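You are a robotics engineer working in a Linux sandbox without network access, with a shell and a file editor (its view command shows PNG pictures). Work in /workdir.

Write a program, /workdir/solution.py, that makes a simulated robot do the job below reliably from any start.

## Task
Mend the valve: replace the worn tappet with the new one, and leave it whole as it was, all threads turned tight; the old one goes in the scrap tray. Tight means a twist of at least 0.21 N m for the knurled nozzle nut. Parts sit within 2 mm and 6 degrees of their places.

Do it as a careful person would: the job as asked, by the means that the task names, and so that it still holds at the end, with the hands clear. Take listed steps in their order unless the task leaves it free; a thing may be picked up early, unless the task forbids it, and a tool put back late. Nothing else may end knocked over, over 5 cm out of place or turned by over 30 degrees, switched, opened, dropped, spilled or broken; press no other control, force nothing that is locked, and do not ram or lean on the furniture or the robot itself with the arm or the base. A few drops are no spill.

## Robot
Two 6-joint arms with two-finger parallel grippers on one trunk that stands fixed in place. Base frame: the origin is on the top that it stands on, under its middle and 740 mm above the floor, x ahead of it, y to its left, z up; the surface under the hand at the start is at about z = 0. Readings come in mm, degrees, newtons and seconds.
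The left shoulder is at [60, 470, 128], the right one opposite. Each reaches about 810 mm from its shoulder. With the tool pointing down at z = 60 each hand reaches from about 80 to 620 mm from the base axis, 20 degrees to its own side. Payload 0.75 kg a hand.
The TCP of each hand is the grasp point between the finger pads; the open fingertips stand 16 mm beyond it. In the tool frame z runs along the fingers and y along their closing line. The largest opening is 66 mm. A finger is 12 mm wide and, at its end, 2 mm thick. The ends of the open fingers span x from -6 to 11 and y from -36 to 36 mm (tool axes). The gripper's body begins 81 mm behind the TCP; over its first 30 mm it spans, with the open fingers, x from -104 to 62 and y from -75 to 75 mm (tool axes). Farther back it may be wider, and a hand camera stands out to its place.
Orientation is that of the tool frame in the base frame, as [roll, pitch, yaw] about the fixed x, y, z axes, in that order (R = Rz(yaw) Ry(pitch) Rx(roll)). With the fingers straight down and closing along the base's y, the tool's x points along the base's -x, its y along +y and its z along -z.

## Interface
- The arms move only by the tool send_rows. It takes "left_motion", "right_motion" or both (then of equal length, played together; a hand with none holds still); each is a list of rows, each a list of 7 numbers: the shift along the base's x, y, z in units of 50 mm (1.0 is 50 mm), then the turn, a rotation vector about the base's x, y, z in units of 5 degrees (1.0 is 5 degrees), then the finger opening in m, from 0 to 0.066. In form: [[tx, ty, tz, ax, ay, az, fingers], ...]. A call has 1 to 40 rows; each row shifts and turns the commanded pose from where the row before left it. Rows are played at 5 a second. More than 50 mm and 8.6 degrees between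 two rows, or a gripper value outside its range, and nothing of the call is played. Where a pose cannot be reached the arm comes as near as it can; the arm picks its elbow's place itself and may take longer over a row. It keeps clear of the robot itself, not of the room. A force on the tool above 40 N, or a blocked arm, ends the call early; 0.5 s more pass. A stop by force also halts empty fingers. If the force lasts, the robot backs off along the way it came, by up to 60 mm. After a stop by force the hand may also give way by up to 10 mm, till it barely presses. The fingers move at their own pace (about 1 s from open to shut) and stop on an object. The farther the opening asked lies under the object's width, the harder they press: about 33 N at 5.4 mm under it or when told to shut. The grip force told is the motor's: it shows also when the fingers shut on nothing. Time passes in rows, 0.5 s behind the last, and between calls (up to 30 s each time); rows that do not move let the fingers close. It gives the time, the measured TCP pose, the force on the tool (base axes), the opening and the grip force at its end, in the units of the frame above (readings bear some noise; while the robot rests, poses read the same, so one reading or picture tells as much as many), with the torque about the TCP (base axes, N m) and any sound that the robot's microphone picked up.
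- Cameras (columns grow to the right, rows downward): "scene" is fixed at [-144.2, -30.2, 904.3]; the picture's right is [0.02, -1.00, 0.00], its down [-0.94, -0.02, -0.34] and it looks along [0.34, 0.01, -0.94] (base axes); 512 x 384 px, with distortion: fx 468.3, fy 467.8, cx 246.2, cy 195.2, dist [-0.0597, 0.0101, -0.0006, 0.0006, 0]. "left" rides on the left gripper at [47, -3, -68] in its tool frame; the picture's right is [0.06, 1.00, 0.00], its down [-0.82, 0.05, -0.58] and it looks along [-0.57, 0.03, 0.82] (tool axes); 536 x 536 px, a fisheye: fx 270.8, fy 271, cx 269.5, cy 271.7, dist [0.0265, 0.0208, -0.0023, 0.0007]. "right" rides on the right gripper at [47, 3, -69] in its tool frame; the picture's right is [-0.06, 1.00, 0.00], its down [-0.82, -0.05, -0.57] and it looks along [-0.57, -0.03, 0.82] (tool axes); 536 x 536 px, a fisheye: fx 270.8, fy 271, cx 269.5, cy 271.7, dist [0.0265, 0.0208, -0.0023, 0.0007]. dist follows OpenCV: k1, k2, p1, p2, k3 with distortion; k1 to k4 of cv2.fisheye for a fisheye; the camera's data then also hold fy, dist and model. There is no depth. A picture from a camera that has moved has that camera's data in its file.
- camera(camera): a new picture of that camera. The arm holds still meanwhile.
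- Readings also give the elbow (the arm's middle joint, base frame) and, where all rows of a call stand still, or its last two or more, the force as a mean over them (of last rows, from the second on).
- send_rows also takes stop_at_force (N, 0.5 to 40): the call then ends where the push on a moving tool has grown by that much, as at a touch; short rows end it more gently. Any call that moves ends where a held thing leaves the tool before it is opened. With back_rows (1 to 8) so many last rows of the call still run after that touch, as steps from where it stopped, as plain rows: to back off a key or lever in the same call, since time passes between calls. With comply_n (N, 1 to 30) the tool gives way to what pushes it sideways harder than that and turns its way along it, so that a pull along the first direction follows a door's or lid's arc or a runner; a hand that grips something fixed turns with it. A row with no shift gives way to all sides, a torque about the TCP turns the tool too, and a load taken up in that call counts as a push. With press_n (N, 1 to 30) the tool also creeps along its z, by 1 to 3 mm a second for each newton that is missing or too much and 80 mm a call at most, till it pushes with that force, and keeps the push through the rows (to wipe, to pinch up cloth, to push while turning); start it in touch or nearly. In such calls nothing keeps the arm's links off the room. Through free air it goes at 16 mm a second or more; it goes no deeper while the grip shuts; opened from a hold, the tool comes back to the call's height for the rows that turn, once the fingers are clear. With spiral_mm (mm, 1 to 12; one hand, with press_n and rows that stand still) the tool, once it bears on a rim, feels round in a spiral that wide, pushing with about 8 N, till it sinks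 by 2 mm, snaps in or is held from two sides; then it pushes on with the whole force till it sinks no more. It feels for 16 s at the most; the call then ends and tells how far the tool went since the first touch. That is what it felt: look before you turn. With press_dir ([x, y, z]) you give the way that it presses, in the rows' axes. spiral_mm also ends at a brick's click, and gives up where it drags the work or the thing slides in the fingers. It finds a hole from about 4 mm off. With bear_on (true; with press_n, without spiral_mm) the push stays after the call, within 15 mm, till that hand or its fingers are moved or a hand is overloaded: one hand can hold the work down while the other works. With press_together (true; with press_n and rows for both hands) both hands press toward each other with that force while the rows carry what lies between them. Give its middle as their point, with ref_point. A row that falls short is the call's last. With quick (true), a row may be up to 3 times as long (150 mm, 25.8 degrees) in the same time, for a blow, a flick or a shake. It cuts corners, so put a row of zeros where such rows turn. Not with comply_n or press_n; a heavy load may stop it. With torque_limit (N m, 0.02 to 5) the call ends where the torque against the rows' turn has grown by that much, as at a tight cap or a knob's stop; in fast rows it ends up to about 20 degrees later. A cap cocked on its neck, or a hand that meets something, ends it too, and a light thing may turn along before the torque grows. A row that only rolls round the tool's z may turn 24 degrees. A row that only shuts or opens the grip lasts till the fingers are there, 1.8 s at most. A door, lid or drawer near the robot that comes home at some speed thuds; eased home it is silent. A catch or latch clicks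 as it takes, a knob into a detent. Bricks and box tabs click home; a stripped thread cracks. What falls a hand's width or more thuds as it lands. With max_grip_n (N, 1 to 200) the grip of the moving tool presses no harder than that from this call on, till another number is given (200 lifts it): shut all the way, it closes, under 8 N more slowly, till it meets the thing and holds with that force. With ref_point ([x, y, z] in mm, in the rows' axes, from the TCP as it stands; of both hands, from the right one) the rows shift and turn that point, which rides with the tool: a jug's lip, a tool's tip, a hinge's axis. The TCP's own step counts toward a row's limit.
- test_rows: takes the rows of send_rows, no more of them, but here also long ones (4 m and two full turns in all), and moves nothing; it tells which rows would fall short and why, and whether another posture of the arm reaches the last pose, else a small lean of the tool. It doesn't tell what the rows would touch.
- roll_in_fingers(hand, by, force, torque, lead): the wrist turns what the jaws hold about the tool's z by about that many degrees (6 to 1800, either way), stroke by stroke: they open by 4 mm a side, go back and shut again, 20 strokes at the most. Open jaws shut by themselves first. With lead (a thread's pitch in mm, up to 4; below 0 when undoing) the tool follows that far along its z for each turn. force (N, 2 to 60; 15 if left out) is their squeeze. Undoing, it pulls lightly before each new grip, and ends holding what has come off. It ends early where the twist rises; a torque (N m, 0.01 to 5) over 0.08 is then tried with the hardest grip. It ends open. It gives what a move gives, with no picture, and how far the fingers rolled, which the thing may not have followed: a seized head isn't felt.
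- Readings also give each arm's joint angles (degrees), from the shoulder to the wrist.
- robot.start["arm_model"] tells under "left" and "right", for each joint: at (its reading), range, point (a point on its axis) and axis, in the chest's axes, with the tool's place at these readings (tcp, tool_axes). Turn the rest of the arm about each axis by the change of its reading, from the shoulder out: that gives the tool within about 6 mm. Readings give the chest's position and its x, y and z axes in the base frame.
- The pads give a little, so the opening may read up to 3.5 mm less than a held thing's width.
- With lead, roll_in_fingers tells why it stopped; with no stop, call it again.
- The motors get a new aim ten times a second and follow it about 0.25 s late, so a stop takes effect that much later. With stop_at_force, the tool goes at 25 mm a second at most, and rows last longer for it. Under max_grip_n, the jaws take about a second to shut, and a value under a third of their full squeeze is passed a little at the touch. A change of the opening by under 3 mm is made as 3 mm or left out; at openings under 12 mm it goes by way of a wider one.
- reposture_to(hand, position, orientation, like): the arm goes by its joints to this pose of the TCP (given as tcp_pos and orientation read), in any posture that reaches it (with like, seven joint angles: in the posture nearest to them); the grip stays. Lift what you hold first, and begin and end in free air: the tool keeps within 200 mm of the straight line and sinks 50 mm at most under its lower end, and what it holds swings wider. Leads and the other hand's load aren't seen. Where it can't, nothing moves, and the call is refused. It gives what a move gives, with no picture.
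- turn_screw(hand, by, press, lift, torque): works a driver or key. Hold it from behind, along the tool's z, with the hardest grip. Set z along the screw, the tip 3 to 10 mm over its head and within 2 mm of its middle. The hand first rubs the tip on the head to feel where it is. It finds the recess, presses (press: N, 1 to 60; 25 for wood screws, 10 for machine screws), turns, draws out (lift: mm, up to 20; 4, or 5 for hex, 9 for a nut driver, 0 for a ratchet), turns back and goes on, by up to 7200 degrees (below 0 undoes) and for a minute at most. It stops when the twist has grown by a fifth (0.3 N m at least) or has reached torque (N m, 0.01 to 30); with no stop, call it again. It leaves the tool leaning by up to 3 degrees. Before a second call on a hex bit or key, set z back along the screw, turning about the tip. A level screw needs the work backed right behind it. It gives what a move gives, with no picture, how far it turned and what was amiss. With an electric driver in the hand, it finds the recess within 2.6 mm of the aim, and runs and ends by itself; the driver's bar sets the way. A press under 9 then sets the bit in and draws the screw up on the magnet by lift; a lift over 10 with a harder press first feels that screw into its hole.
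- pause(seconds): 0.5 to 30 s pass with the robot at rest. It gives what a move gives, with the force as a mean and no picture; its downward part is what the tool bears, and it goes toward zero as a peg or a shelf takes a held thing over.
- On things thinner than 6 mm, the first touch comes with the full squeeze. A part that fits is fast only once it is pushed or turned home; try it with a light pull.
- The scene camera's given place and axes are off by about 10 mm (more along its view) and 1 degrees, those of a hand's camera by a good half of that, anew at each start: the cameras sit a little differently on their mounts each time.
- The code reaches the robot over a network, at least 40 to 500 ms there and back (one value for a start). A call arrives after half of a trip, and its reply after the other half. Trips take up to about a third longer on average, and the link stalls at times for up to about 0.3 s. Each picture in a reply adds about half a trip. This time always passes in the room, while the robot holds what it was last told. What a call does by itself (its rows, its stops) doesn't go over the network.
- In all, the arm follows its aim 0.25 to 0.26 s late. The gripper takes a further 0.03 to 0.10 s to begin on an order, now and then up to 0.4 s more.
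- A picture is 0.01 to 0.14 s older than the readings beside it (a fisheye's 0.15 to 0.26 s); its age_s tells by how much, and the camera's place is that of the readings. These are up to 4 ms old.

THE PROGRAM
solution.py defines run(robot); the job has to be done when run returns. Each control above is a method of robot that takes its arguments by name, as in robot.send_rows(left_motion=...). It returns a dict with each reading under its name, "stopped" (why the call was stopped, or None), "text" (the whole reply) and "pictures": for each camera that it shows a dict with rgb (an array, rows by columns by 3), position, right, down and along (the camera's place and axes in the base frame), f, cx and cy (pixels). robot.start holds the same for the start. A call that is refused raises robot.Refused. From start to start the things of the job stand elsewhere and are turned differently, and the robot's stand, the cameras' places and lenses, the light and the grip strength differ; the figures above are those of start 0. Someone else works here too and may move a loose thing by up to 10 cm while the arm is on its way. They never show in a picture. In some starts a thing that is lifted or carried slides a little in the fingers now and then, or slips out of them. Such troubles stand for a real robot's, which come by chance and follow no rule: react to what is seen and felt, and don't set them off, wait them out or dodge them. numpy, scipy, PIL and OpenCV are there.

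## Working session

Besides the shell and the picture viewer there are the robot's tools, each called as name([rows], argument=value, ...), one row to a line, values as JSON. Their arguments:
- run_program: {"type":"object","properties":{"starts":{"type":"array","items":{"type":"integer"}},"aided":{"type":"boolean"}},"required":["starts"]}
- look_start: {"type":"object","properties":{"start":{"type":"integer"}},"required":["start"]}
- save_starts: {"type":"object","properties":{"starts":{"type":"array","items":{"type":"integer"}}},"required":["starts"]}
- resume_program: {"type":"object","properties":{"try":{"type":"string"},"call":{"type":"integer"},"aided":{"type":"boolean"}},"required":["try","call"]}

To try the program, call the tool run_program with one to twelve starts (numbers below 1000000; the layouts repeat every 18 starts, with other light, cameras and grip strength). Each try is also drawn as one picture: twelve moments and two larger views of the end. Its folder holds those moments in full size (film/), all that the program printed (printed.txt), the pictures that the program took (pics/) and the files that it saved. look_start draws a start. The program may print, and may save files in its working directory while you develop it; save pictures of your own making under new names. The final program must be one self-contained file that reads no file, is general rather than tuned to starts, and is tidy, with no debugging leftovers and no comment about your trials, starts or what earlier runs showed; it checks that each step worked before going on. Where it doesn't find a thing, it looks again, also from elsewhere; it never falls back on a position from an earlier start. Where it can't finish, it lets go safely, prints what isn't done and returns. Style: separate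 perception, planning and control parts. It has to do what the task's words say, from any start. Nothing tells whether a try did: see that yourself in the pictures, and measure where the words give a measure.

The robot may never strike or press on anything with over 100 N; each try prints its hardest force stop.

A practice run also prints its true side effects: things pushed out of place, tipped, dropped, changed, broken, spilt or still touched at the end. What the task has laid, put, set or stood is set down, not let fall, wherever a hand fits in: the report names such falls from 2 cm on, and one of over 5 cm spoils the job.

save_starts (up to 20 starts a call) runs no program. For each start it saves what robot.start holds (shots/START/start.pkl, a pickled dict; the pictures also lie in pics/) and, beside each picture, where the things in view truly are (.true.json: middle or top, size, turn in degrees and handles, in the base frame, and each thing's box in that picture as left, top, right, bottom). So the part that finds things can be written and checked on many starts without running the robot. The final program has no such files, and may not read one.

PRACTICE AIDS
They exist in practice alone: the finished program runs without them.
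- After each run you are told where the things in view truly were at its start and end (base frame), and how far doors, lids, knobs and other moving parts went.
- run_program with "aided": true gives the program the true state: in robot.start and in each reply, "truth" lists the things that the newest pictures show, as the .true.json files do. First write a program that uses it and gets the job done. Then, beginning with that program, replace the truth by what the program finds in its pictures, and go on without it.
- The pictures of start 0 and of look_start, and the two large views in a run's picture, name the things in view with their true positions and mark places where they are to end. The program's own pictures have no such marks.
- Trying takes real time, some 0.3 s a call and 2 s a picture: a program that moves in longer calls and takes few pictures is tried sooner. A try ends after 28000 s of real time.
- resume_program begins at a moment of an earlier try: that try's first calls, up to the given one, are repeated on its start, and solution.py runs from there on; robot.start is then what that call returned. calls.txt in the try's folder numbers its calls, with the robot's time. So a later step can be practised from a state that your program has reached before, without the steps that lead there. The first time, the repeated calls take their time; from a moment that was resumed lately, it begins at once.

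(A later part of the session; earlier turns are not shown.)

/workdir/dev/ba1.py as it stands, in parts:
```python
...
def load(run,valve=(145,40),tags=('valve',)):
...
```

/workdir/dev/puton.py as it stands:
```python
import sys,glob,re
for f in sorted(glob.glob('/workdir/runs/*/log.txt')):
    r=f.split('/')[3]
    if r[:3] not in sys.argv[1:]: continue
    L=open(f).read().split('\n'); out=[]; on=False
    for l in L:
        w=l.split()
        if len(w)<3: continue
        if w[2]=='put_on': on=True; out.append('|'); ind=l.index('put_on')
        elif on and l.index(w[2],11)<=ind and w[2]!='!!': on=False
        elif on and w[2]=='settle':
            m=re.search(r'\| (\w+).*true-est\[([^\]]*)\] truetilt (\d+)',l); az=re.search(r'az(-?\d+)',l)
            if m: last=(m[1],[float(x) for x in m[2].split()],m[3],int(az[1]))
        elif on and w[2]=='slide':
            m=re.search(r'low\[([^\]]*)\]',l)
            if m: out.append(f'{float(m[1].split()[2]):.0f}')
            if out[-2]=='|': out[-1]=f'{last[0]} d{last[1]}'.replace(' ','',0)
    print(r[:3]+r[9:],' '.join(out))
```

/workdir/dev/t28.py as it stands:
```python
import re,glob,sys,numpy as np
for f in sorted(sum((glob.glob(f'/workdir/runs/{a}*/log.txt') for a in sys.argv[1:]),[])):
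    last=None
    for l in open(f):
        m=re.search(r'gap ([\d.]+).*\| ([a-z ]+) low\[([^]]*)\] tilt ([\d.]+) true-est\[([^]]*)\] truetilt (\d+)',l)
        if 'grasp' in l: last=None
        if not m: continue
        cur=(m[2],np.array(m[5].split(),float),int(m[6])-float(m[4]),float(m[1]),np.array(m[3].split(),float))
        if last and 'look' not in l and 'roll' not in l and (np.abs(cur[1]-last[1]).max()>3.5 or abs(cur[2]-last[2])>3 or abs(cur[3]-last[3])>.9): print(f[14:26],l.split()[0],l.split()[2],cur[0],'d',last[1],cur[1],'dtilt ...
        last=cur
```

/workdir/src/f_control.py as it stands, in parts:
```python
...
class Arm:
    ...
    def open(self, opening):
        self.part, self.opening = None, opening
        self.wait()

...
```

```bash
cd /workdir && for s in 54 56 62 58; do echo "== $s"; grep -E " roll |grasp| tighten| run_down" runs/033_start$s/log.txt | sed -E 's/ lag\[[^]]*\]//; s/ trim\[[^]]*\]//' | awk '/tighten/{p=1} {a[NR]=$0} p&&!n{n=NR} END{for(i=n-6;i<=NR;i++)print a[i]}' | sed -E 's/^ *([0-9]+) +[0-9.]+ +([a-z_]+ [-0-9A-Za-z]+).* (T[-0-9.]+) gap ([0-9.]+).*az([-0-9]+)(.*yaw ([-0-9.]+))?.*/\2 \3 g\4 az\5 y\7/' | tr '\n' ';' | cut -c1-900; echo; done; python3 - <<'E'
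import pickle
for s in (54,56,62,58):
    C,_=pickle.load(open(f'/workdir/runs/033_start{s}/calls.pkl','rb'))
    T=[(i,c[2].get('left_wrist_torque',[0,0,0])[2]) for i,c in enumerate(C)]
    print(s,[t for i,t in T[-36:]])
E
```

```text
== 54
roll 165 T-0.01 g43.3 az79 y;grasp True T-0.02 g31.3 az80 y-122.0;roll -165 T0.05 g31.1 az-85 y74.0;roll 165 T-0.02 g43.1 az80 y;grasp True T-0.04 g31.4 az80 y74.0;roll -165 T-0.19 g31.1 az-54 y-62.0;317  535.7  tighten left;roll 0 T0.0 g43.1 az30 y;grasp True T0.0 g31.8 az30 y-62.0;roll -2 T0.39 g31.8 az30 y-62.0;roll -2 T0.41 g31.8 az28 y-62.0;roll -2 T0.28 g31.8 az25 y-62.0;roll -2 T0.34 g31.7 az22 y-62.0;roll -2 T0.25 g31.4 az20 y-62.0;roll -2 T0.22 g31.1 az17 y-62.0;roll -2 T0.24 g31.0 az15 y-62.0;roll -2 T0.43 g31.0 az13 y-62.0;roll -2 T0.52 g31.0 az11 y-63.0;

== 56
roll 166 T0.0 g42.9 az80 y;grasp True T0.03 g31.0 az79 y36.0;roll -165 T0.04 g30.9 az-86 y-128.0;roll 166 T-0.01 g42.9 az79 y;grasp True T0.0 g31.9 az79 y-128.0;roll -165 T-0.2 g30.9 az-59 y109.0;323  454.0  tighten left;roll 0 T0.02 g42.9 az30 y;grasp True T0.01 g30.9 az30 y109.0;roll -2 T0.37 g30.9 az30 y109.0;roll -2 T0.43 g30.9 az28 y107.0;roll -2 T0.52 g31.0 az27 y106.0;

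== 62
roll 164 T-0.03 g42.9 az79 y;grasp True T-0.04 g31.7 az80 y24.0;roll -165 T0.05 g31.7 az-84 y-139.0;roll 165 T-0.05 g42.8 az80 y;grasp True T0.0 g31.2 az81 y-139.0;roll -165 T-0.28 g31.2 az-40 y98.0;323  466.0  tighten left;roll 0 T-0.06 g42.9 az30 y;grasp True T-0.01 g31.5 az30 y98.0;roll -2 T0.11 g31.4 az28 y98.0;roll -2 T0.16 g31.2 az26 y98.0;roll -2 T0.18 g31.0 az24 y98.0;roll -2 T0.31 g31.0 az22 y98.0;roll -2 T0.41 g31.0 az20 y98.0;

== 58
roll 165 T-0.01 g43.0 az79 y;grasp True T0.0 g31.8 az79 y-127.0;roll -165 T0.03 g31.8 az-86 y69.0;roll 166 T0.0 g42.7 az79 y;grasp True T0.01 g31.1 az79 y69.0;roll -165 T-0.19 g31.1 az-37 y-48.0;311  533.9  tighten left;roll 0 T0.01 g43.0 az30 y;grasp True T-0.08 g31.1 az31 y-48.0;roll -2 T0.08 g31.1 az29 y-48.0;roll -2 T0.2 g31.1 az28 y-48.0;roll -2 T0.41 g30.8 az26 y-48.0;roll -2 T0.51 g31.1 az25 y-48.0;

54 [-0.04, -0.19, -0.06, 0.0, 0.0, 0.0, 0, -0.02, -0.02, 0, 0.02, 0.0, 0.02, 0.0, 0.39, 0.33, 0.41, 0.39, 0.28, 0.24, 0.34, 0.28, 0.25, 0.24, 0.22, 0.17, 0.24, 0.27, 0.43, 0.36, 0.52, 0.5, -0.06, -0.01, 0, -0.01]
56 [0.0, -0.02, 0.0, 0.02, -0.02, 0.03, 0.04, 0.0, -0.01, 0.0, 0.0, -0.2, -0.06, -0.03, 0.02, -0.01, 0, -0.01, -0.05, 0, 0.02, 0.02, -0.02, 0.01, 0.02, 0.01, 0.37, 0.33, 0.43, 0.39, 0.52, 0.54, 0.01, 0.0, 0, 0.01]
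62 [0.07, 0.01, -0.03, -0.04, 0.05, 0.01, -0.05, -0.04, 0.0, -0.28, -0.04, 0.02, 0.02, 0.01, 0, 0.02, -0.01, 0, -0.03, -0.06, -0.01, -0.01, 0.11, 0.01, 0.16, 0.12, 0.18, 0.22, 0.31, 0.28, 0.41, 0.41, -0.03, 0.02, 0, 0.03]
58 [0.03, -0.01, -0.04, 0.02, 0.0, 0.03, -0.04, 0.0, 0.03, 0.04, 0.01, -0.19, 0.0, -0.02, 0.01, 0.01, 0, 0.0, -0.04, 0, -0.02, 0.01, 0.03, -0.08, 0.08, 0.07, 0.2, 0.22, 0.41, 0.33, 0.51, 0.45, 0.03, -0.01, 0, -0.05]
```

```bash
cd /workdir && python3 dev/puton.py 033 | cut -c1-200; python3 dev/t28.py 033 031 2>&1 | tail; grep -h "on_valve" runs/033_*/log.txt | awk '{k=$4; if(k=="worn"||k=="new"){e=$6-$8}else{e=$5-$7}; n[k]++; s[k]+=e; if(e>mx[k])mx[k]=e; if(e<mn[k])mn[k]=e} END{for(k in n)print k,n[k],s[k]/n[k],mn[k],mx[k]}'; grep -h "MOVED" runs/033_*/log.txt | grep -v "worn\|tray" | cut -c1-120 | awk '{print}' | grep -v "98.0\]\|109.0\]\|90.0\]" | head
```

```text
03353 | new d[0.2, -0.7, 0.4] 92 100 89 69 | cap d[-0.5, -0.1, -0.8] 104 111 101 95 | nut d[-0.9, 0.5, -0.5] 103 90
03354 | new d[1.3, 1.5, -0.9] 88 67 | cap d[-0.0, 0.2, -0.4] 97 94 | nut d[-0.4, -0.9, -0.6] 104 91
03355 | new d[-0.6, 1.3, 0.5] 89 66 | cap d[0.4, 0.4, -0.6] 100 94 | nut d[0.9, -0.3, -0.5] 102 90
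03356 | new d[-0.4, -0.0, 0.5] 89 66 | cap d[-0.2, 0.1, -0.7] 99 94 | nut d[1.2, 0.4, -0.2] 104 90
03357 | new d[-0.7, -0.5, -0.6] 94 98 88 66 | cap d[-0.6, 0.2, 0.3] 99 94 | nut d[-0.6, -0.1, -0.4] | nut d[-1.3, -0.2, 0.4] 105 90
03358 | new d[-1.4, 0.5, 1.0] 90 66 | cap d[-0.5, -0.3, -0.2] 97 94 | nut d[-1.2, 0.5, -0.6] 102 91
03359 | new d[-0.4, 0.1, -0.2] 90 66 | cap d[-0.3, 0.3, -0.8] 100 95 | nut d[-0.1, -0.4, -0.1] 100 91
03360 | new d[-0.5, 1.7, 1.2] 86 66 | cap d[-0.3, 1.2, 0.6] 100 94 | nut d[0.4, 0.4, -1.1] 102 95 112 104 90
03361 | new d[-0.4, -0.2, -0.4] 90 67 | cap d[0.4, 0.2, 0.8] 99 94 | nut d[-1.4, 0.1, -0.7] 103 90
03362 | new d[0.4, -0.5, -0.4] 90 67 | cap d[-1.0, 0.3, 1.7] 100 93 | nut d[-0.6, -0.3, -0.2] 103 90
03363 | new d[-0.8, -0.7, -0.4] 89 66 | cap d[-0.5, 0.1, -0.0] 98 94 | nut d[-0.9, 0.6, -0.5] 101 90
03364 | new d[-0.5, -0.2, -0.7] 90 67 | cap d[0.6, -0.1, -0.1] 96 96 | nut d[-0.7, -0.4, -0.1] 103 90
033_start59/ 158 step worn tappet d [ 0.4  6.6 -1.1] [0.5 6.4 0.3] dtilt 10 20 gap 13.3 13.7 at [ 150. -202.   -0.]
033_start60/ 144 step worn tappet d [-2.6  4.2 -0.2] [-2.2  4.4  0.6] dtilt 3 8 gap 13.3 13.3 at [ 100. -201.    4.]
033_start60/ 145 step worn tappet d [-2.2  4.4  0.6] [-1.5  4.7  1.4] dtilt 8 14 gap 13.3 13.3 at [ 100. -202.    1.]
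033_start61/ 157 move worn tappet d [-5.7 -0.7  9.9] [-11.   -2.5   3.9] dtilt -0 0 gap 13.4 13.4 at [ 151. -203.   66.]
033_start62/ 157 step worn tappet d [-1.2  1.8 -2.8] [-0.3  2.7 -2.1] dtilt 1 5 gap 13.5 13.5 at [ 150. -200.    6.]
033_start62/ 158 step worn tappet d [-0.3  2.7 -2.1] [-0.3  3.3 -0.2] dtilt 5 12 gap 13.5 13.5 at [ 149. -202.    4.]
033_start62/ 159 step worn tappet d [-0.3  3.3 -0.2] [-0.2  3.   0.5] dtilt 12 16 gap 13.5 13.5 at [ 150. -202.    1.]
033_start63/ 144 step worn tappet d [-3.2  3.4 -0.4] [-3.   4.1  0.8] dtilt 2 8 gap 13.6 13.6 at [ 148. -202.    4.]
033_start63/ 145 step worn tappet d [-3.   4.1  0.8] [-2.2  3.9  1.2] dtilt 8 16 gap 13.6 13.6 at [ 148. -202.    0.]
033_start64/ 162 step worn tappet d [-2.8  0.1 -0.3] [-2.   0.7  1.1] dtilt 2 8 gap 13.6 13.6 at [ 149. -203.    3.]
cap 24 0.266667 -1.2 2.1
new 12 0  
nut 36 0.363889 -0.6 1.3
worn 12 1.01667 -0.9 3.5
```

```bash
cd /workdir && ls && wc -l src/* && cat dev/mk.sh && cat src/a_head.py src/g_job.py
```

```text
dev
pics
runs
shots
solution.py
src
start0
view
  203 src/a_head.py
  361 src/b_perception.py
  172 src/c_finders.py
   90 src/d_arm_model.py
  121 src/e_planning.py
  244 src/f_control.py
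  478 src/g_job.py
 1669 total
cd /workdir; cat src/[a-z]_*.py "$@" > solution.py; python3 -c "import ast;ast.parse(open('solution.py').read())"; wc -l solution.py
"""Replace the worn tappet of the jet valve.

Nut off, cap off, worn tappet into the scrap tray, new tappet in, cap on, nut tight.
Lengths are in mm and angles in degrees. The file has five parts: geometry,
perception, planning, control and the job itself.
"""
import itertools
from contextlib import suppress
from dataclasses import dataclass

import cv2
import numpy as np
from scipy.linalg import block_diag
from scipy.ndimage import map_coordinates, maximum_filter
from scipy.optimize import least_squares
from scipy.spatial.transform import Rotation


class Failure(Exception):
    """A step did not work."""


class Setback(Failure):
    """A step did not work, but it may be tried again."""


# ======================================================================== Geometry

UP = np.array([0.0, 0.0, 1.0])


def turn(vector):
    """Rotation matrix of a rotation vector."""
    return cv2.Rodrigues(np.radians(np.asarray(vector, float)))[0]


def turn_vector(matrix):
    return Rotation.from_matrix(matrix).as_rotvec(degrees=True)


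def unit(vector):
    return vector / np.linalg.norm(vector, axis=-1, keepdims=True)


def heading(azimuth):
    """Level unit vector(s) toward an azimuth."""
    a = np.radians(azimuth)
    return np.stack([np.cos(a), np.sin(a), 0 * a], -1)


def azimuth_of(vector):
    return np.degrees(np.arctan2(vector[1], vector[0]))


def swing(a, b):
    """The least rotation that takes direction a to direction b."""
    axis = np.cross(a, b)
    size = np.linalg.norm(axis)
    return turn(axis / max(size, 1e-9) * np.degrees(np.arctan2(size, np.dot(a, b))))


def pointing(azimuth, lean=0.0):
    """Tool orientation: fingers down, camera looking toward the azimuth, fingers leaning that way."""
    return turn(azimuth * UP) @ turn([0, -lean, 0]) @ np.diag([-1.0, 1.0, -1.0])


def grid(*axes):
    return np.stack(np.meshgrid(*axes, indexing="ij"), -1).reshape(-1, len(axes))


def span(reach, step):
    return np.arange(-reach, reach + step / 2, step)


class Pose:
    """A place p and an orientation R."""

    def __init__(self, p=(0, 0, 0), R=np.eye(3)):
        self.p, self.R = np.array(p, float), np.array(R, float)

    @classmethod
    def of_reading(cls, place, angles):
        return cls(place, Rotation.from_euler("xyz", angles, degrees=True).as_matrix())

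    def __matmul__(self, other):
        if isinstance(other, Pose):
            return Pose(self.p + self.R @ other.p, self.R @ other.R)
        return self.p + np.asarray(other, float) @ self.R.T

    def inverse(self):
        return Pose(-self.p @ self.R, self.R.T)

    def shifted(self, shift):
        return Pose(self.p + shift, self.R)

    def nudged(self, change):
        """Shifted by change[:3] and turned about its own place by change[3:]."""
        return Pose(self.p + change[:3], turn(change[3:]) @ self.R)

    def change_from(self, other):
        return np.r_[self.p - other.p, turn_vector(self.R @ other.R.T)]

    def steps_to(self, goal, shift, angle):
        """Poses along the straight way to the goal, at most this shift and this angle apart."""
        change = goal.change_from(self)
        count = int(max(np.linalg.norm(change[:3]) / shift, np.linalg.norm(change[3:]) / angle)) + 1
        return [self.nudged(change * k / count) for k in range(1, count + 1)]

    @property
    def axis(self):
        return self.R[:, 2]

    @property
    def tilt(self):
        return np.degrees(np.arccos(np.clip(self.axis[2], -1, 1)))


@dataclass
class Box:
    """A box about its pose, with half its size along each axis, grown all round by a rounding."""
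    pose: Pose
    half: np.ndarray
    rounding: float = 0.0

    @classmethod
    def between(cls, frame, low, high):
        return cls(frame @ Pose(np.add(low, high) / 2), np.subtract(high, low) / 2)

    @classmethod
    def around(cls, points, height):
        """The standing box around these points, with x along its longer side."""
        middle, size, angle = cv2.minAreaRect(points[:, :2].astype(np.float32))
        yaw = angle + 90 * (size[1] > size[0])
        return cls(Pose((*middle, height / 2), turn(yaw * UP)), np.array([max(size), min(size), height]) / 2)

    def distance(self, points):
        beyond = np.abs(self.pose.inverse() @ points) - self.half
        return np.linalg.norm(np.maximum(beyond, 0), axis=-1) + np.minimum(beyond.max(-1), 0) - self.rounding


@dataclass(frozen=True)
class Part:
    """A turned part. Its frame stands at the middle of its lower end, z along its axis."""
    name: str
    sections: tuple  # coaxial cylinders: (radius, from z, to z)
    colour: tuple    # (picture channel, from, to); its edges show in the first of these channels
    grip: tuple      # where it is held: its axis at this x of the tool, the TCP at this z of the part
    seat: float      # height of its lower end in the whole valve

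    @property
    def channel(self):
        return self.colour[0][0]

    @property
    def widest(self):
        return max(self.sections)

    @property
    def radius(self):
        return self.widest[0]

    @property
    def length(self):
        return self.sections[-1][2]

    @property
    def middle(self):
        """The middle of its widest section."""
        return np.mean(self.widest[1:]) * UP

    @property
    def opening(self):
        return 2 * self.radius + 15

    def box(self, pose):
        return Box.between(pose, (-self.radius, -self.radius, 0), (self.radius, self.radius, self.length))

    def surface(self):
        rim = heading(np.arange(0, 360, 20))
        return np.concatenate([radius * rim + z * UP for radius, *ends in self.sections for z in ends])


TAPPET_SECTIONS = ((4.0, 0, 28), (7.4, 28, 38), (2.0, 38, 48))
CAP_SECTIONS = ((10.4, 0, 14), (5.25, 14, 20.8), (4.2, 20.8, 24), (2.3, 24, 30))
NUT = Part("nut", ((16.4, 0, 28),), (("blue", 0.15, 9),), (0, 23), 84)
CAP = Part("cap", CAP_SECTIONS, (("brass", 0.43, 9),), (2, 20.5), 94)
WORN = Part("worn tappet", TAPPET_SECTIONS, (("warm", 0.22, 0.7), ("brass", 0.2, 0.43), ("red", 0.18, 0.35)), (2, 48.5), 66)
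NEW = Part("new tappet", TAPPET_SECTIONS, (("warm", 0.045, 0.18),), (2, 46), 66)
NECK_TOP, COLLAR_TOP, SKIRT_TOP = 94.0, 104.0, 108.0
THREAD_PITCH, THREAD_LENGTH = 1.5, 6.3
TRAY_FLOOR, TRAY_RIM, TRAY_HALF = 4.0, 22.0, (60, 45)
BLOCK_TOP, BLOCK_HALF = 34.0, (46, 24.5)
LEAFLET_LEAN, LEAFLET_HALF = 25.0, (20, 300, 150)

# The valve body in its fixture, as boxes (low corner, high corner) about the valve's axis.
PLATE = ((-42.5, -66, 0), (42.5, 66, 10.3))
FIXTURE_BOXES = (
    ((-18.5, -18.5, 10), (18.5, 18.5, 81)),
    ((-22, -34, 10), (22, -18, 49)),
    ((-22, 18, 10), (22, 34, 49)),
    ((17, -6, 58), (38, 6, 74)),
    ((-6, -41, 22), (6, 41, 36)),
)


# ========================================================================= The job

# Places from which a hand looks over its side of the bench: (x, y, z, azimuth) for the left one.
LOOKOUTS = ((150, 130, 290, 0), (200, 70, 270, -50), (120, 260, 270, 0), (210, 220, 260, -100), (110, 120, 270, 50))
REST = (200, 300, 260)
ATTEMPTS = 7
STROKE, NUT_OPENING = 165.0, 43.0
STROKE_LEAD = THREAD_PITCH * STROKE / 360
# Twists in N m: where running the nut down ends, what is aimed at, and the least that counts as tight.
# The last two lie above the 0.21 asked for by more than the friction in the wrist's reading.
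RUNNING_TWIST, AIMED_TWIST, LEAST_TWIST = 0.25, 0.40, 0.31
SEAT_TOLERANCE = 2.5
# Sideways offsets, along and across the camera's view, that are tried in turn when a part does not go on.
OFFSETS = np.array([[0, 0, 0], [0, 0, 0], [1.4, 0, 0], [-1.4, 0, 0], [0, 1.2, 0], [0, -1.2, 0]])
# Heights of a part's lower end: clear of the valve, where it enters, and where it comes to rest.
WAY_ON = {NEW: (NECK_TOP, NECK_TOP, NEW.seat), CAP: (114, COLLAR_TOP, CAP.seat),
          NUT: (124, SKIRT_TOP, NUT.seat + THREAD_LENGTH), WORN: (NECK_TOP, NECK_TOP, WORN.seat)}


class Job:
    def __init__(self, robot):
        self.arms = self.left, self.right = Arm(robot, "left"), Arm(robot, "right")
        self.bench = None
        self.working = None            # the arm that is not at rest
        self.valve = {WORN, CAP, NUT}  # what is in and on the valve
        self.nut_home = True
        self.scrapped = False
        self.attempt = 0

    # -------------------------------------------------------------- getting about

    def make_way_for(self, arm):
        if self.working not in (None, arm):
            self.rest(self.working)
        self.working = arm

    def travel(self, arm, goal, azimuth):
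        """Take a hand over everything to the goal."""
        self.make_way_for(arm)
        route = plan_route(self.bench, arm.pose.p, arm.azimuth, goal.p, azimuth, arm.gap)
        if not arm.in_step:
            arm.move(route[0])
            arm.reposture(arm.reading)
        arm.move(*route, goal)

    def hover(self, arm, place, height, azimuth):
        """Look down on a place from this height."""
        self.travel(arm, Pose((*place[:2], height), pointing(azimuth)), azimuth)
        return self.look(arm)

    def rest(self, arm):
        self.travel(arm, Pose(np.multiply(REST, [1, arm.side, 1]), pointing(0)), 0)
        self.working = None

    # -------------------------------------------------------------- looking

    def look(self, arm):
        """Take a picture, and learn from it where the hand truly is, how it holds its part and what has been moved."""
        picture = arm.picture()
        picture.blank_out_fingers(arm.mount)
        if arm.part:
            arm.held = find_in_hand(arm.part, picture, arm.mount, arm.grasped) or arm.held
            picture.blank_out_part(arm.part, arm.held, arm.mount)
        fit = fit_tool(picture, arm.pose, arm.mount, self.bench.fixture, self.nut_home, 6)
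        if fit.sound:
            arm.learn(arm.pose.nudged(fit.change), fit.covariance)
        picture.camera = arm.pose @ arm.mount
        for part, pose in list(self.bench.loose.items()):
            if shows_bare(picture, pose @ part.middle, part.radius / 2):
                self.spot(part, picture)
        return picture

    def first_sight(self, arm):
        """Calibrate a hand's camera and find the fixture with it."""
        for x, y, z, azimuth in LOOKOUTS:
            arm.move(Pose((x, arm.side * y, z), pointing(arm.side * azimuth)))
            picture = arm.calibrate()
            found = picture and find_fixture(picture, arm.reading, arm.mount)
            if found:
                return arm.q, picture, *found
        raise Failure(f"the {arm.name} hand cannot find the valve")

    def survey(self):
        """Look the bench over with both hands."""
        for arm in self.arms:
            above = Pose((*arm.pose.p[:2], 300), arm.pose.R)
            arm.move(above, Pose((200, arm.side * 260, 300), above.R))
            arm.reposture(Pose((190, arm.side * 260, 300), pointing(0)))
        sights = []
        for arm in self.arms:
            sights.append(self.first_sight(arm))
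            arm.move(Pose(np.multiply(REST, [1, arm.side, 1]), pointing(0)))
        fixture = place_fixture([(arm.error, q, seen) for arm, (q, _, seen, _) in zip(self.arms, sights)])
        bench = self.bench = Bench(fixture)
        for arm, (q, picture, seen, fit) in zip(self.arms, sights):
            arm.error.add(q, (fixture @ seen).change_from(arm.kinematics.forward(q)[0]), 2 * fit.covariance)
            picture.camera = fixture @ seen @ arm.mount
            bench.pictures.append(picture)
        bench.tray, bench.block = find_tray(bench.pictures), find_block(bench.pictures)
        bench.leaflet = find_leaflet(bench.pictures)
        if not any(self.spot(NEW, picture) for picture in bench.pictures):
            self.search(NEW)

    def spot(self, part, picture):
        """Whether the picture shows the part standing on the table; if so, its pose is noted."""
        def candidates():
            if part in self.bench.loose:
                yield find_upright(part, picture, self.bench.loose[part].p, True)
            places = [place for place in likely_places(part, picture, (150, 0), (200, 380))[:12]
                      if self.bench.room(np.array([place + 5 * UP, place + part.widest[2] * UP]), part) > 3]
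            yield from (find_upright(part, picture, place) for place in places[:5])

        pose = next(filter(None, candidates()), None)
        if pose:
            self.bench.loose[part] = Pose(pose.p * [1, 1, 0])
        return bool(pose)

    def look_around(self, arms):
        """Pictures from one lookout after another."""
        for lookouts in (LOOKOUTS[:2], LOOKOUTS[2:]):
            for arm in arms:
                for x, y, z, azimuth in lookouts:
                    yield self.hover(arm, (x, arm.side * y), z, arm.side * azimuth)

    def search(self, part):
        self.bench.loose.pop(part, None)
        arms = self.arms[::-1] if self.working is self.right else self.arms
        if not any(self.spot(part, picture) for picture in self.look_around(arms)):
            raise Failure(f"the {part.name} is nowhere to be seen")

    def look_at_tray(self, arm):
        """Find the tray where it is now. Returns the picture that shows it."""
        def pictures():
            if self.bench.tray:
                yield self.hover(arm, self.bench.tray.pose.p + [40, 0, 0], 220, 0)
            yield from self.look_around([arm])

        for picture in pictures():
            tray = find_tray([picture])
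            if tray:
                self.bench.tray = tray
                return picture
        raise Failure("the scrap tray is nowhere to be seen")

    def locate(self, part):
        """With empty fingers, find out where a part has got to."""
        arm, seat = self.working or self.left, self.bench.seat(part)
        self.travel(arm, Pose((*seat[:2], 165), pointing(0)), 0)
        arm.open(66)
        picture = self.look(arm)
        if find_on_valve(part, picture, seat):
            return self.valve.add(part)
        self.valve.discard(part)
        if part is WORN:
            self.scrapped = shows_in_tray(WORN, self.look_at_tray(self.right), self.bench.tray)
        if not (part is WORN and self.scrapped) and not self.spot(part, picture):
            self.search(part)

    # -------------------------------------------------------------- picking up and putting down

    def fetch(self, part):
        """Pick a part up from the table. Returns the arm that holds it."""
        shunned = []
        for _ in range(8):
            arm, azimuth = self.choose_grip(part, shunned)
            planned = self.bench.loose[part].p
            if self.pick(arm, part, azimuth):
                return arm
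            shunned = shunned + [azimuth] if np.linalg.norm(self.bench.loose[part].p - planned) < 12 else []
        raise Setback(f"the {part.name} could not be picked up")

    def choose_grip(self, part, shunned):
        """The hand and the azimuth for picking a part up."""
        place = self.bench.loose[part].p
        for arm in self.arms if place[1] > self.bench.fixture.p[1] - 60 else self.arms[::-1]:
            self.make_way_for(arm)
            options = [azimuth for _, room, azimuth in rank_azimuths(self.bench, arm.side, part, place) if room > 2]
            for azimuth in sorted(options, key=lambda azimuth: any(abs(azimuth - other) < 25 for other in shunned)):
                grip = grip_pose(part, place, azimuth)
                if arm.reaches([*plan_route(self.bench, arm.pose.p, arm.azimuth, grip.p, azimuth, arm.gap), grip]):
                    return arm, azimuth
        raise Failure(f"no hand can get at the {part.name}")

    def pick(self, arm, part, azimuth):
        """One try at picking up a standing part, looking again on the way down in case it has been moved."""
        loose = self.bench.loose
        planned = loose[part].p
        arm.open(part.opening)
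        self.travel(arm, grip_pose(part, planned, azimuth).shifted(120 * UP), azimuth)
        for rise in (35, 0):
            if not self.spot(part, self.look(arm)):
                self.search(part)
                return False
            if np.linalg.norm(loose[part].p - planned) > 12:
                return False
            goal = grip_pose(part, loose[part].p, azimuth).shifted(rise * UP)
            arm.move(goal, step=15)
            arm.settle(goal, ROUGH if rise else CLOSE)
        if not arm.grasp(part, loose[part]):
            arm.open(part.opening)
            return False
        del loose[part]
        arm.move(arm.pose.shifted(25 * UP), step=12)
        self.look(arm)
        return True

    def park(self, arm):
        """Stand the held part on a free place of the table."""
        part, bench = arm.part, self.bench
        for _ in range(6):
            plan = plan_parking(bench, arm.side, part)
            if not plan:
                break
            _, place, azimuth = plan
            if shows_bare(self.hover(arm, place, TRAVEL_HEIGHT, azimuth), place, part.radius + 8):
                return self.stand(arm, place, azimuth)
            bench.taken.append(Box(Pose(place), np.array([10, 10, 30])))
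        raise Failure(f"there is no free place for the {part.name}")

    def stand(self, arm, place, azimuth):
        part = arm.part
        arm.move(arm.carrying(place + 45 * UP, azimuth))
        self.look(arm)
        arm.move(arm.carrying(place + 9 * UP, azimuth), step=12)
        arm.settle(arm.carrying(place + 7 * UP, azimuth), ROUGH, arm.held.p)
        arm.slide(arm.carrying(place - 5 * UP, azimuth), arm.held.p, 4, 4, GUIDED)
        self.bench.loose[part] = Pose(arm.pose @ arm.held.p * [1, 1, 0])
        if not self.spot(part, self.let_go(arm, 45)):
            self.search(part)

    def let_go(self, arm, rise=35):
        arm.open(arm.part.opening)
        arm.move(arm.pose.shifted(rise * UP), step=12)
        return self.look(arm)

    def scrap(self, arm):
        """Lay the held tappet in the tray."""
        self.look_at_tray(arm)
        tray = self.bench.tray
        for azimuth, tool in rank_scrap_poses(self.bench, arm.held):
            above = Pose(tool.p + 120 * UP, pointing(azimuth))
            if arm.reaches([above, tool.shifted(60 * UP), tool]):
                break
        else:
            raise Failure("the scrap tray is out of reach")
        self.travel(arm, above, azimuth)
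        arm.move(tool.shifted(60 * UP), step=18)
        floor = TopView(self.look(arm), TRAY_FLOOR, tray.pose.p[:2], (25, 25))
        if np.mean(floor["red"][floor.shown] > 0.25) < 0.8:
            raise Setback("the tray has been moved")
        arm.move(tool.shifted(10 * UP), step=18)
        arm.slide(tool.shifted(-6 * UP), arm.held.p, 4, 4)
        arm.open(40)
        arm.move(tool.shifted(60 * UP), above)
        self.scrapped = shows_in_tray(WORN, self.look_at_tray(arm), self.bench.tray)
        if not self.scrapped:
            raise Setback("the worn tappet does not show in the tray")

    # -------------------------------------------------------------- work on the valve

    def inspect(self, part, picture):
        """The pose of a part that should be on the valve."""
        pose = find_on_valve(part, picture, self.bench.seat(part))
        if not pose:
            raise Setback(f"the {part.name} does not show on the valve")
        return pose

    def take_off(self, arm, part):
        """Lift the cap or the worn tappet off the valve."""
        self.hover(arm, self.bench.fixture.p, part.seat + part.grip[1] + 60, 0)
        arm.open(part.opening)
        arm.move(grip_pose(part, self.bench.seat(part), 0).shifted(30 * UP), step=15)
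        picture = self.look(arm)
        place = self.inspect(part, picture).p
        if place[2] < part.seat + SEAT_TOLERANCE:
            place[2] = part.seat
        pose = find_upright(part, picture, place) or Pose(place)
        for higher in (0, 2.5, -2.5):
            grip = grip_pose(part, pose.p + higher * UP, 0)
            arm.move(grip, step=10)
            arm.settle(grip)
            if arm.grasp(part, pose):
                return self.draw_out(arm, 0)
            arm.open(part.opening)
        raise Setback(f"the {part.name} could not be grasped")

    def draw_out(self, arm, azimuth):
        """Lift the held part along the valve's axis till it is clear."""
        goal = arm.carrying(self.bench.fixture.p + (WAY_ON[arm.part][0] + 5) * UP, azimuth)
        if arm.slide(goal, arm.held.p, 5, 9, GUIDED) > 3:
            raise Setback(f"the {arm.part.name} is stuck")
        self.valve.remove(arm.part)
        self.look(arm)

    def put_on(self, arm, azimuth):
        """Lower the held part along the valve's axis till it comes to rest."""
        def goal(height, offset=0):
            return arm.carrying(self.bench.fixture.p + offset + height * UP, azimuth)

        part = arm.part
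        clear, entry, rest = WAY_ON[part]
        self.travel(arm, goal(clear + 18), azimuth)
        self.look(arm)
        arm.settle(goal(clear + 5), CLOSE, arm.held.p)
        arm.slide(goal(entry + 4), arm.held.p, 4.5, 4.5, GUIDED)
        for offset in OFFSETS @ turn(azimuth * UP).T:
            self.look(arm)
            if arm.grip_has_shifted:
                raise Setback(f"the {part.name} has shifted in the fingers")
            arm.settle(goal(entry + 4, offset), FINE, arm.held.p)
            if (arm.slide(goal(entry - 5, offset), arm.held.p, 3.2, 4) < 2
                    and arm.slide(goal(rest - 2.5), arm.held.p, 4.5, 7, GUIDED) < 7):
                return self.valve.add(part)
            arm.slide(goal(entry + 4, offset), arm.held.p, tolerance=GUIDED)
        raise Setback(f"the {part.name} does not go on")

    def reach_round_nut(self, arm, azimuth):
        """Bring the open fingers down round the nut. Returns its height."""
        self.hover(arm, self.bench.fixture.p, 150, 0)
        arm.open(NUT_OPENING)
        arm.move(Pose(self.bench.fixture.p + 145 * UP, pointing(azimuth)))
        height = self.inspect(NUT, self.look(arm)).p[2]
        arm.move(grip_pose(NUT, self.bench.fixture.p + (height + 5) * UP, azimuth), step=10)
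        return height

    def grip_nut(self, arm, azimuth, height):
        """With open fingers round the nut, turn to the azimuth and take hold of it."""
        place = self.bench.fixture.p + np.clip(height, NUT.seat, NUT.seat + THREAD_LENGTH) * UP
        arm.roll(azimuth - arm.azimuth)
        arm.settle(grip_pose(NUT, place, azimuth), tries=4)
        if not arm.grasp(NUT, Pose(place)):
            raise Setback("the nut could not be grasped")

    def unscrew(self, arm):
        """Turn the nut up its thread, trying with a light pull whether it is free, and lift it off."""
        low, high = arm.roll_range
        self.hover(arm, self.bench.fixture.p, 150, high)
        height = self.reach_round_nut(arm, low)
        self.nut_home = False
        for _ in range(20):
            self.grip_nut(arm, low, height)
            arm.roll(STROKE, STROKE_LEAD, 12)
            height += STROKE_LEAD
            if height > NUT.seat + THREAD_LENGTH:
                start = arm.pose
                if arm.slide(start.shifted(10 * UP), push=7, tolerance=GUIDED) < 4:
                    return self.draw_out(arm, high)
                arm.slide(start, push=5, tolerance=GUIDED)
            arm.open(NUT_OPENING)
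        raise Setback("the nut does not come off")

    def run_down(self, arm, height):
        """Turn the held nut down its thread, stroke by stroke, till the twist rises."""
        for stroke in range(16):
            press = 3 if 0 < stroke < 3 else 0
            stopped = arm.roll(-STROKE, -STROKE_LEAD - press, 8, torque_limit=RUNNING_TWIST)
            arm.open(NUT_OPENING)
            height -= STROKE_LEAD
            if stopped:
                return
            self.grip_nut(arm, arm.roll_range[1], height)
        arm.open(NUT_OPENING)

    def tighten(self, arm):
        """Turn the nut on in small steps till the twist is high enough."""
        self.grip_nut(arm, 30, NUT.seat)
        twist = 0
        for _ in range(25):
            arm.roll(-2.5)
            arm.wait(2)
            twist = max(twist, arm.twist)
            if twist > AIMED_TWIST:
                break
        if twist < LEAST_TWIST:
            raise Setback("the nut is not tight")
        self.inspect(NUT, self.let_go(arm))
        self.nut_home = True

    # -------------------------------------------------------------- the steps, each from whatever state it finds

    def remove_nut(self):
        if NUT in self.valve:
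            self.unscrew(self.left)
            self.park(self.left)

    def remove_cap(self):
        if CAP in self.valve:
            arm = max(self.arms, key=lambda arm: (plan_parking(self.bench, arm.side, CAP) or [-np.inf])[0])
            self.take_off(arm, CAP)
            self.park(arm)

    def scrap_worn_tappet(self):
        if WORN in self.valve:
            self.take_off(self.right, WORN)
        elif not self.scrapped:
            self.fetch(WORN)
        if not self.scrapped:
            self.scrap(self.working)

    def insert_new_tappet(self):
        if NEW not in self.valve:
            arm = self.fetch(NEW)
            self.put_on(arm, (-60, -30, -85)[self.attempt % 3] * arm.side)
            self.inspect(NEW, self.let_go(arm))

    def refit_cap(self):
        if CAP in self.valve:
            picture = self.hover(self.working, self.bench.fixture.p, 150, 0)
        else:
            arm = self.fetch(CAP)
            self.put_on(arm, (0, -45, 30)[self.attempt % 3] * arm.side)
            picture = self.let_go(arm)
        if self.inspect(CAP, picture).p[2] > CAP.seat + SEAT_TOLERANCE:
            self.take_off(self.working, CAP)
            raise Setback("the cap did not go down to its seat")

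    def refit_nut(self):
        if NUT in self.valve:
            arm = self.working
            height = self.reach_round_nut(arm, arm.roll_range[1])
            self.grip_nut(arm, arm.roll_range[1], height)
        else:
            arm, height = self.fetch(NUT), NUT.seat + THREAD_LENGTH
            self.put_on(arm, arm.roll_range[1])
        self.run_down(arm, height)
        if self.reach_round_nut(arm, 30) > NUT.seat + SEAT_TOLERANCE:
            self.unscrew(arm)
            raise Setback("the nut did not run down to its seat")
        self.tighten(arm)

    def recover(self, part):
        """Put down what the hand holds, or else find out where the part is."""
        arm = self.working
        if arm and arm.part and arm.part not in self.valve:
            return self.park(arm)
        if arm and arm.part:
            arm.open(arm.part.opening)
        self.locate(part)

    def persist(self, step, part):
        for self.attempt in range(ATTEMPTS):
            try:
                if self.attempt:
                    self.recover(part)
                return step()
            except Setback as setback:
                print(f"Setback: {setback}.")
        raise Failure(f"the {part.name} gave too much trouble")

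    def run(self):
        steps = [(self.remove_nut, NUT), (self.remove_cap, CAP), (self.scrap_worn_tappet, WORN),
                 (self.insert_new_tappet, NEW), (self.refit_cap, CAP), (self.refit_nut, NUT)]
        try:
            self.survey()
            while steps:
                self.persist(*steps[0])
                del steps[0]
            print("The valve is mended.")
        except (Failure, self.left.robot.Refused) as failure:
            print(f"Stopped: {failure}. Not done:", ", ".join(step.__name__.replace("_", " ") for step, _ in steps))
        self.stand_down()

    def stand_down(self):
        """Leave nothing in the fingers and the hands clear."""
        arm = self.working
        if arm and arm.part:
            with suppress(Failure, arm.robot.Refused):
                self.recover(arm.part)
        for _ in range(2):
            if self.working:
                with suppress(Failure, arm.robot.Refused):
                    self.rest(self.working)


def run(robot):
    Job(robot).run()
```

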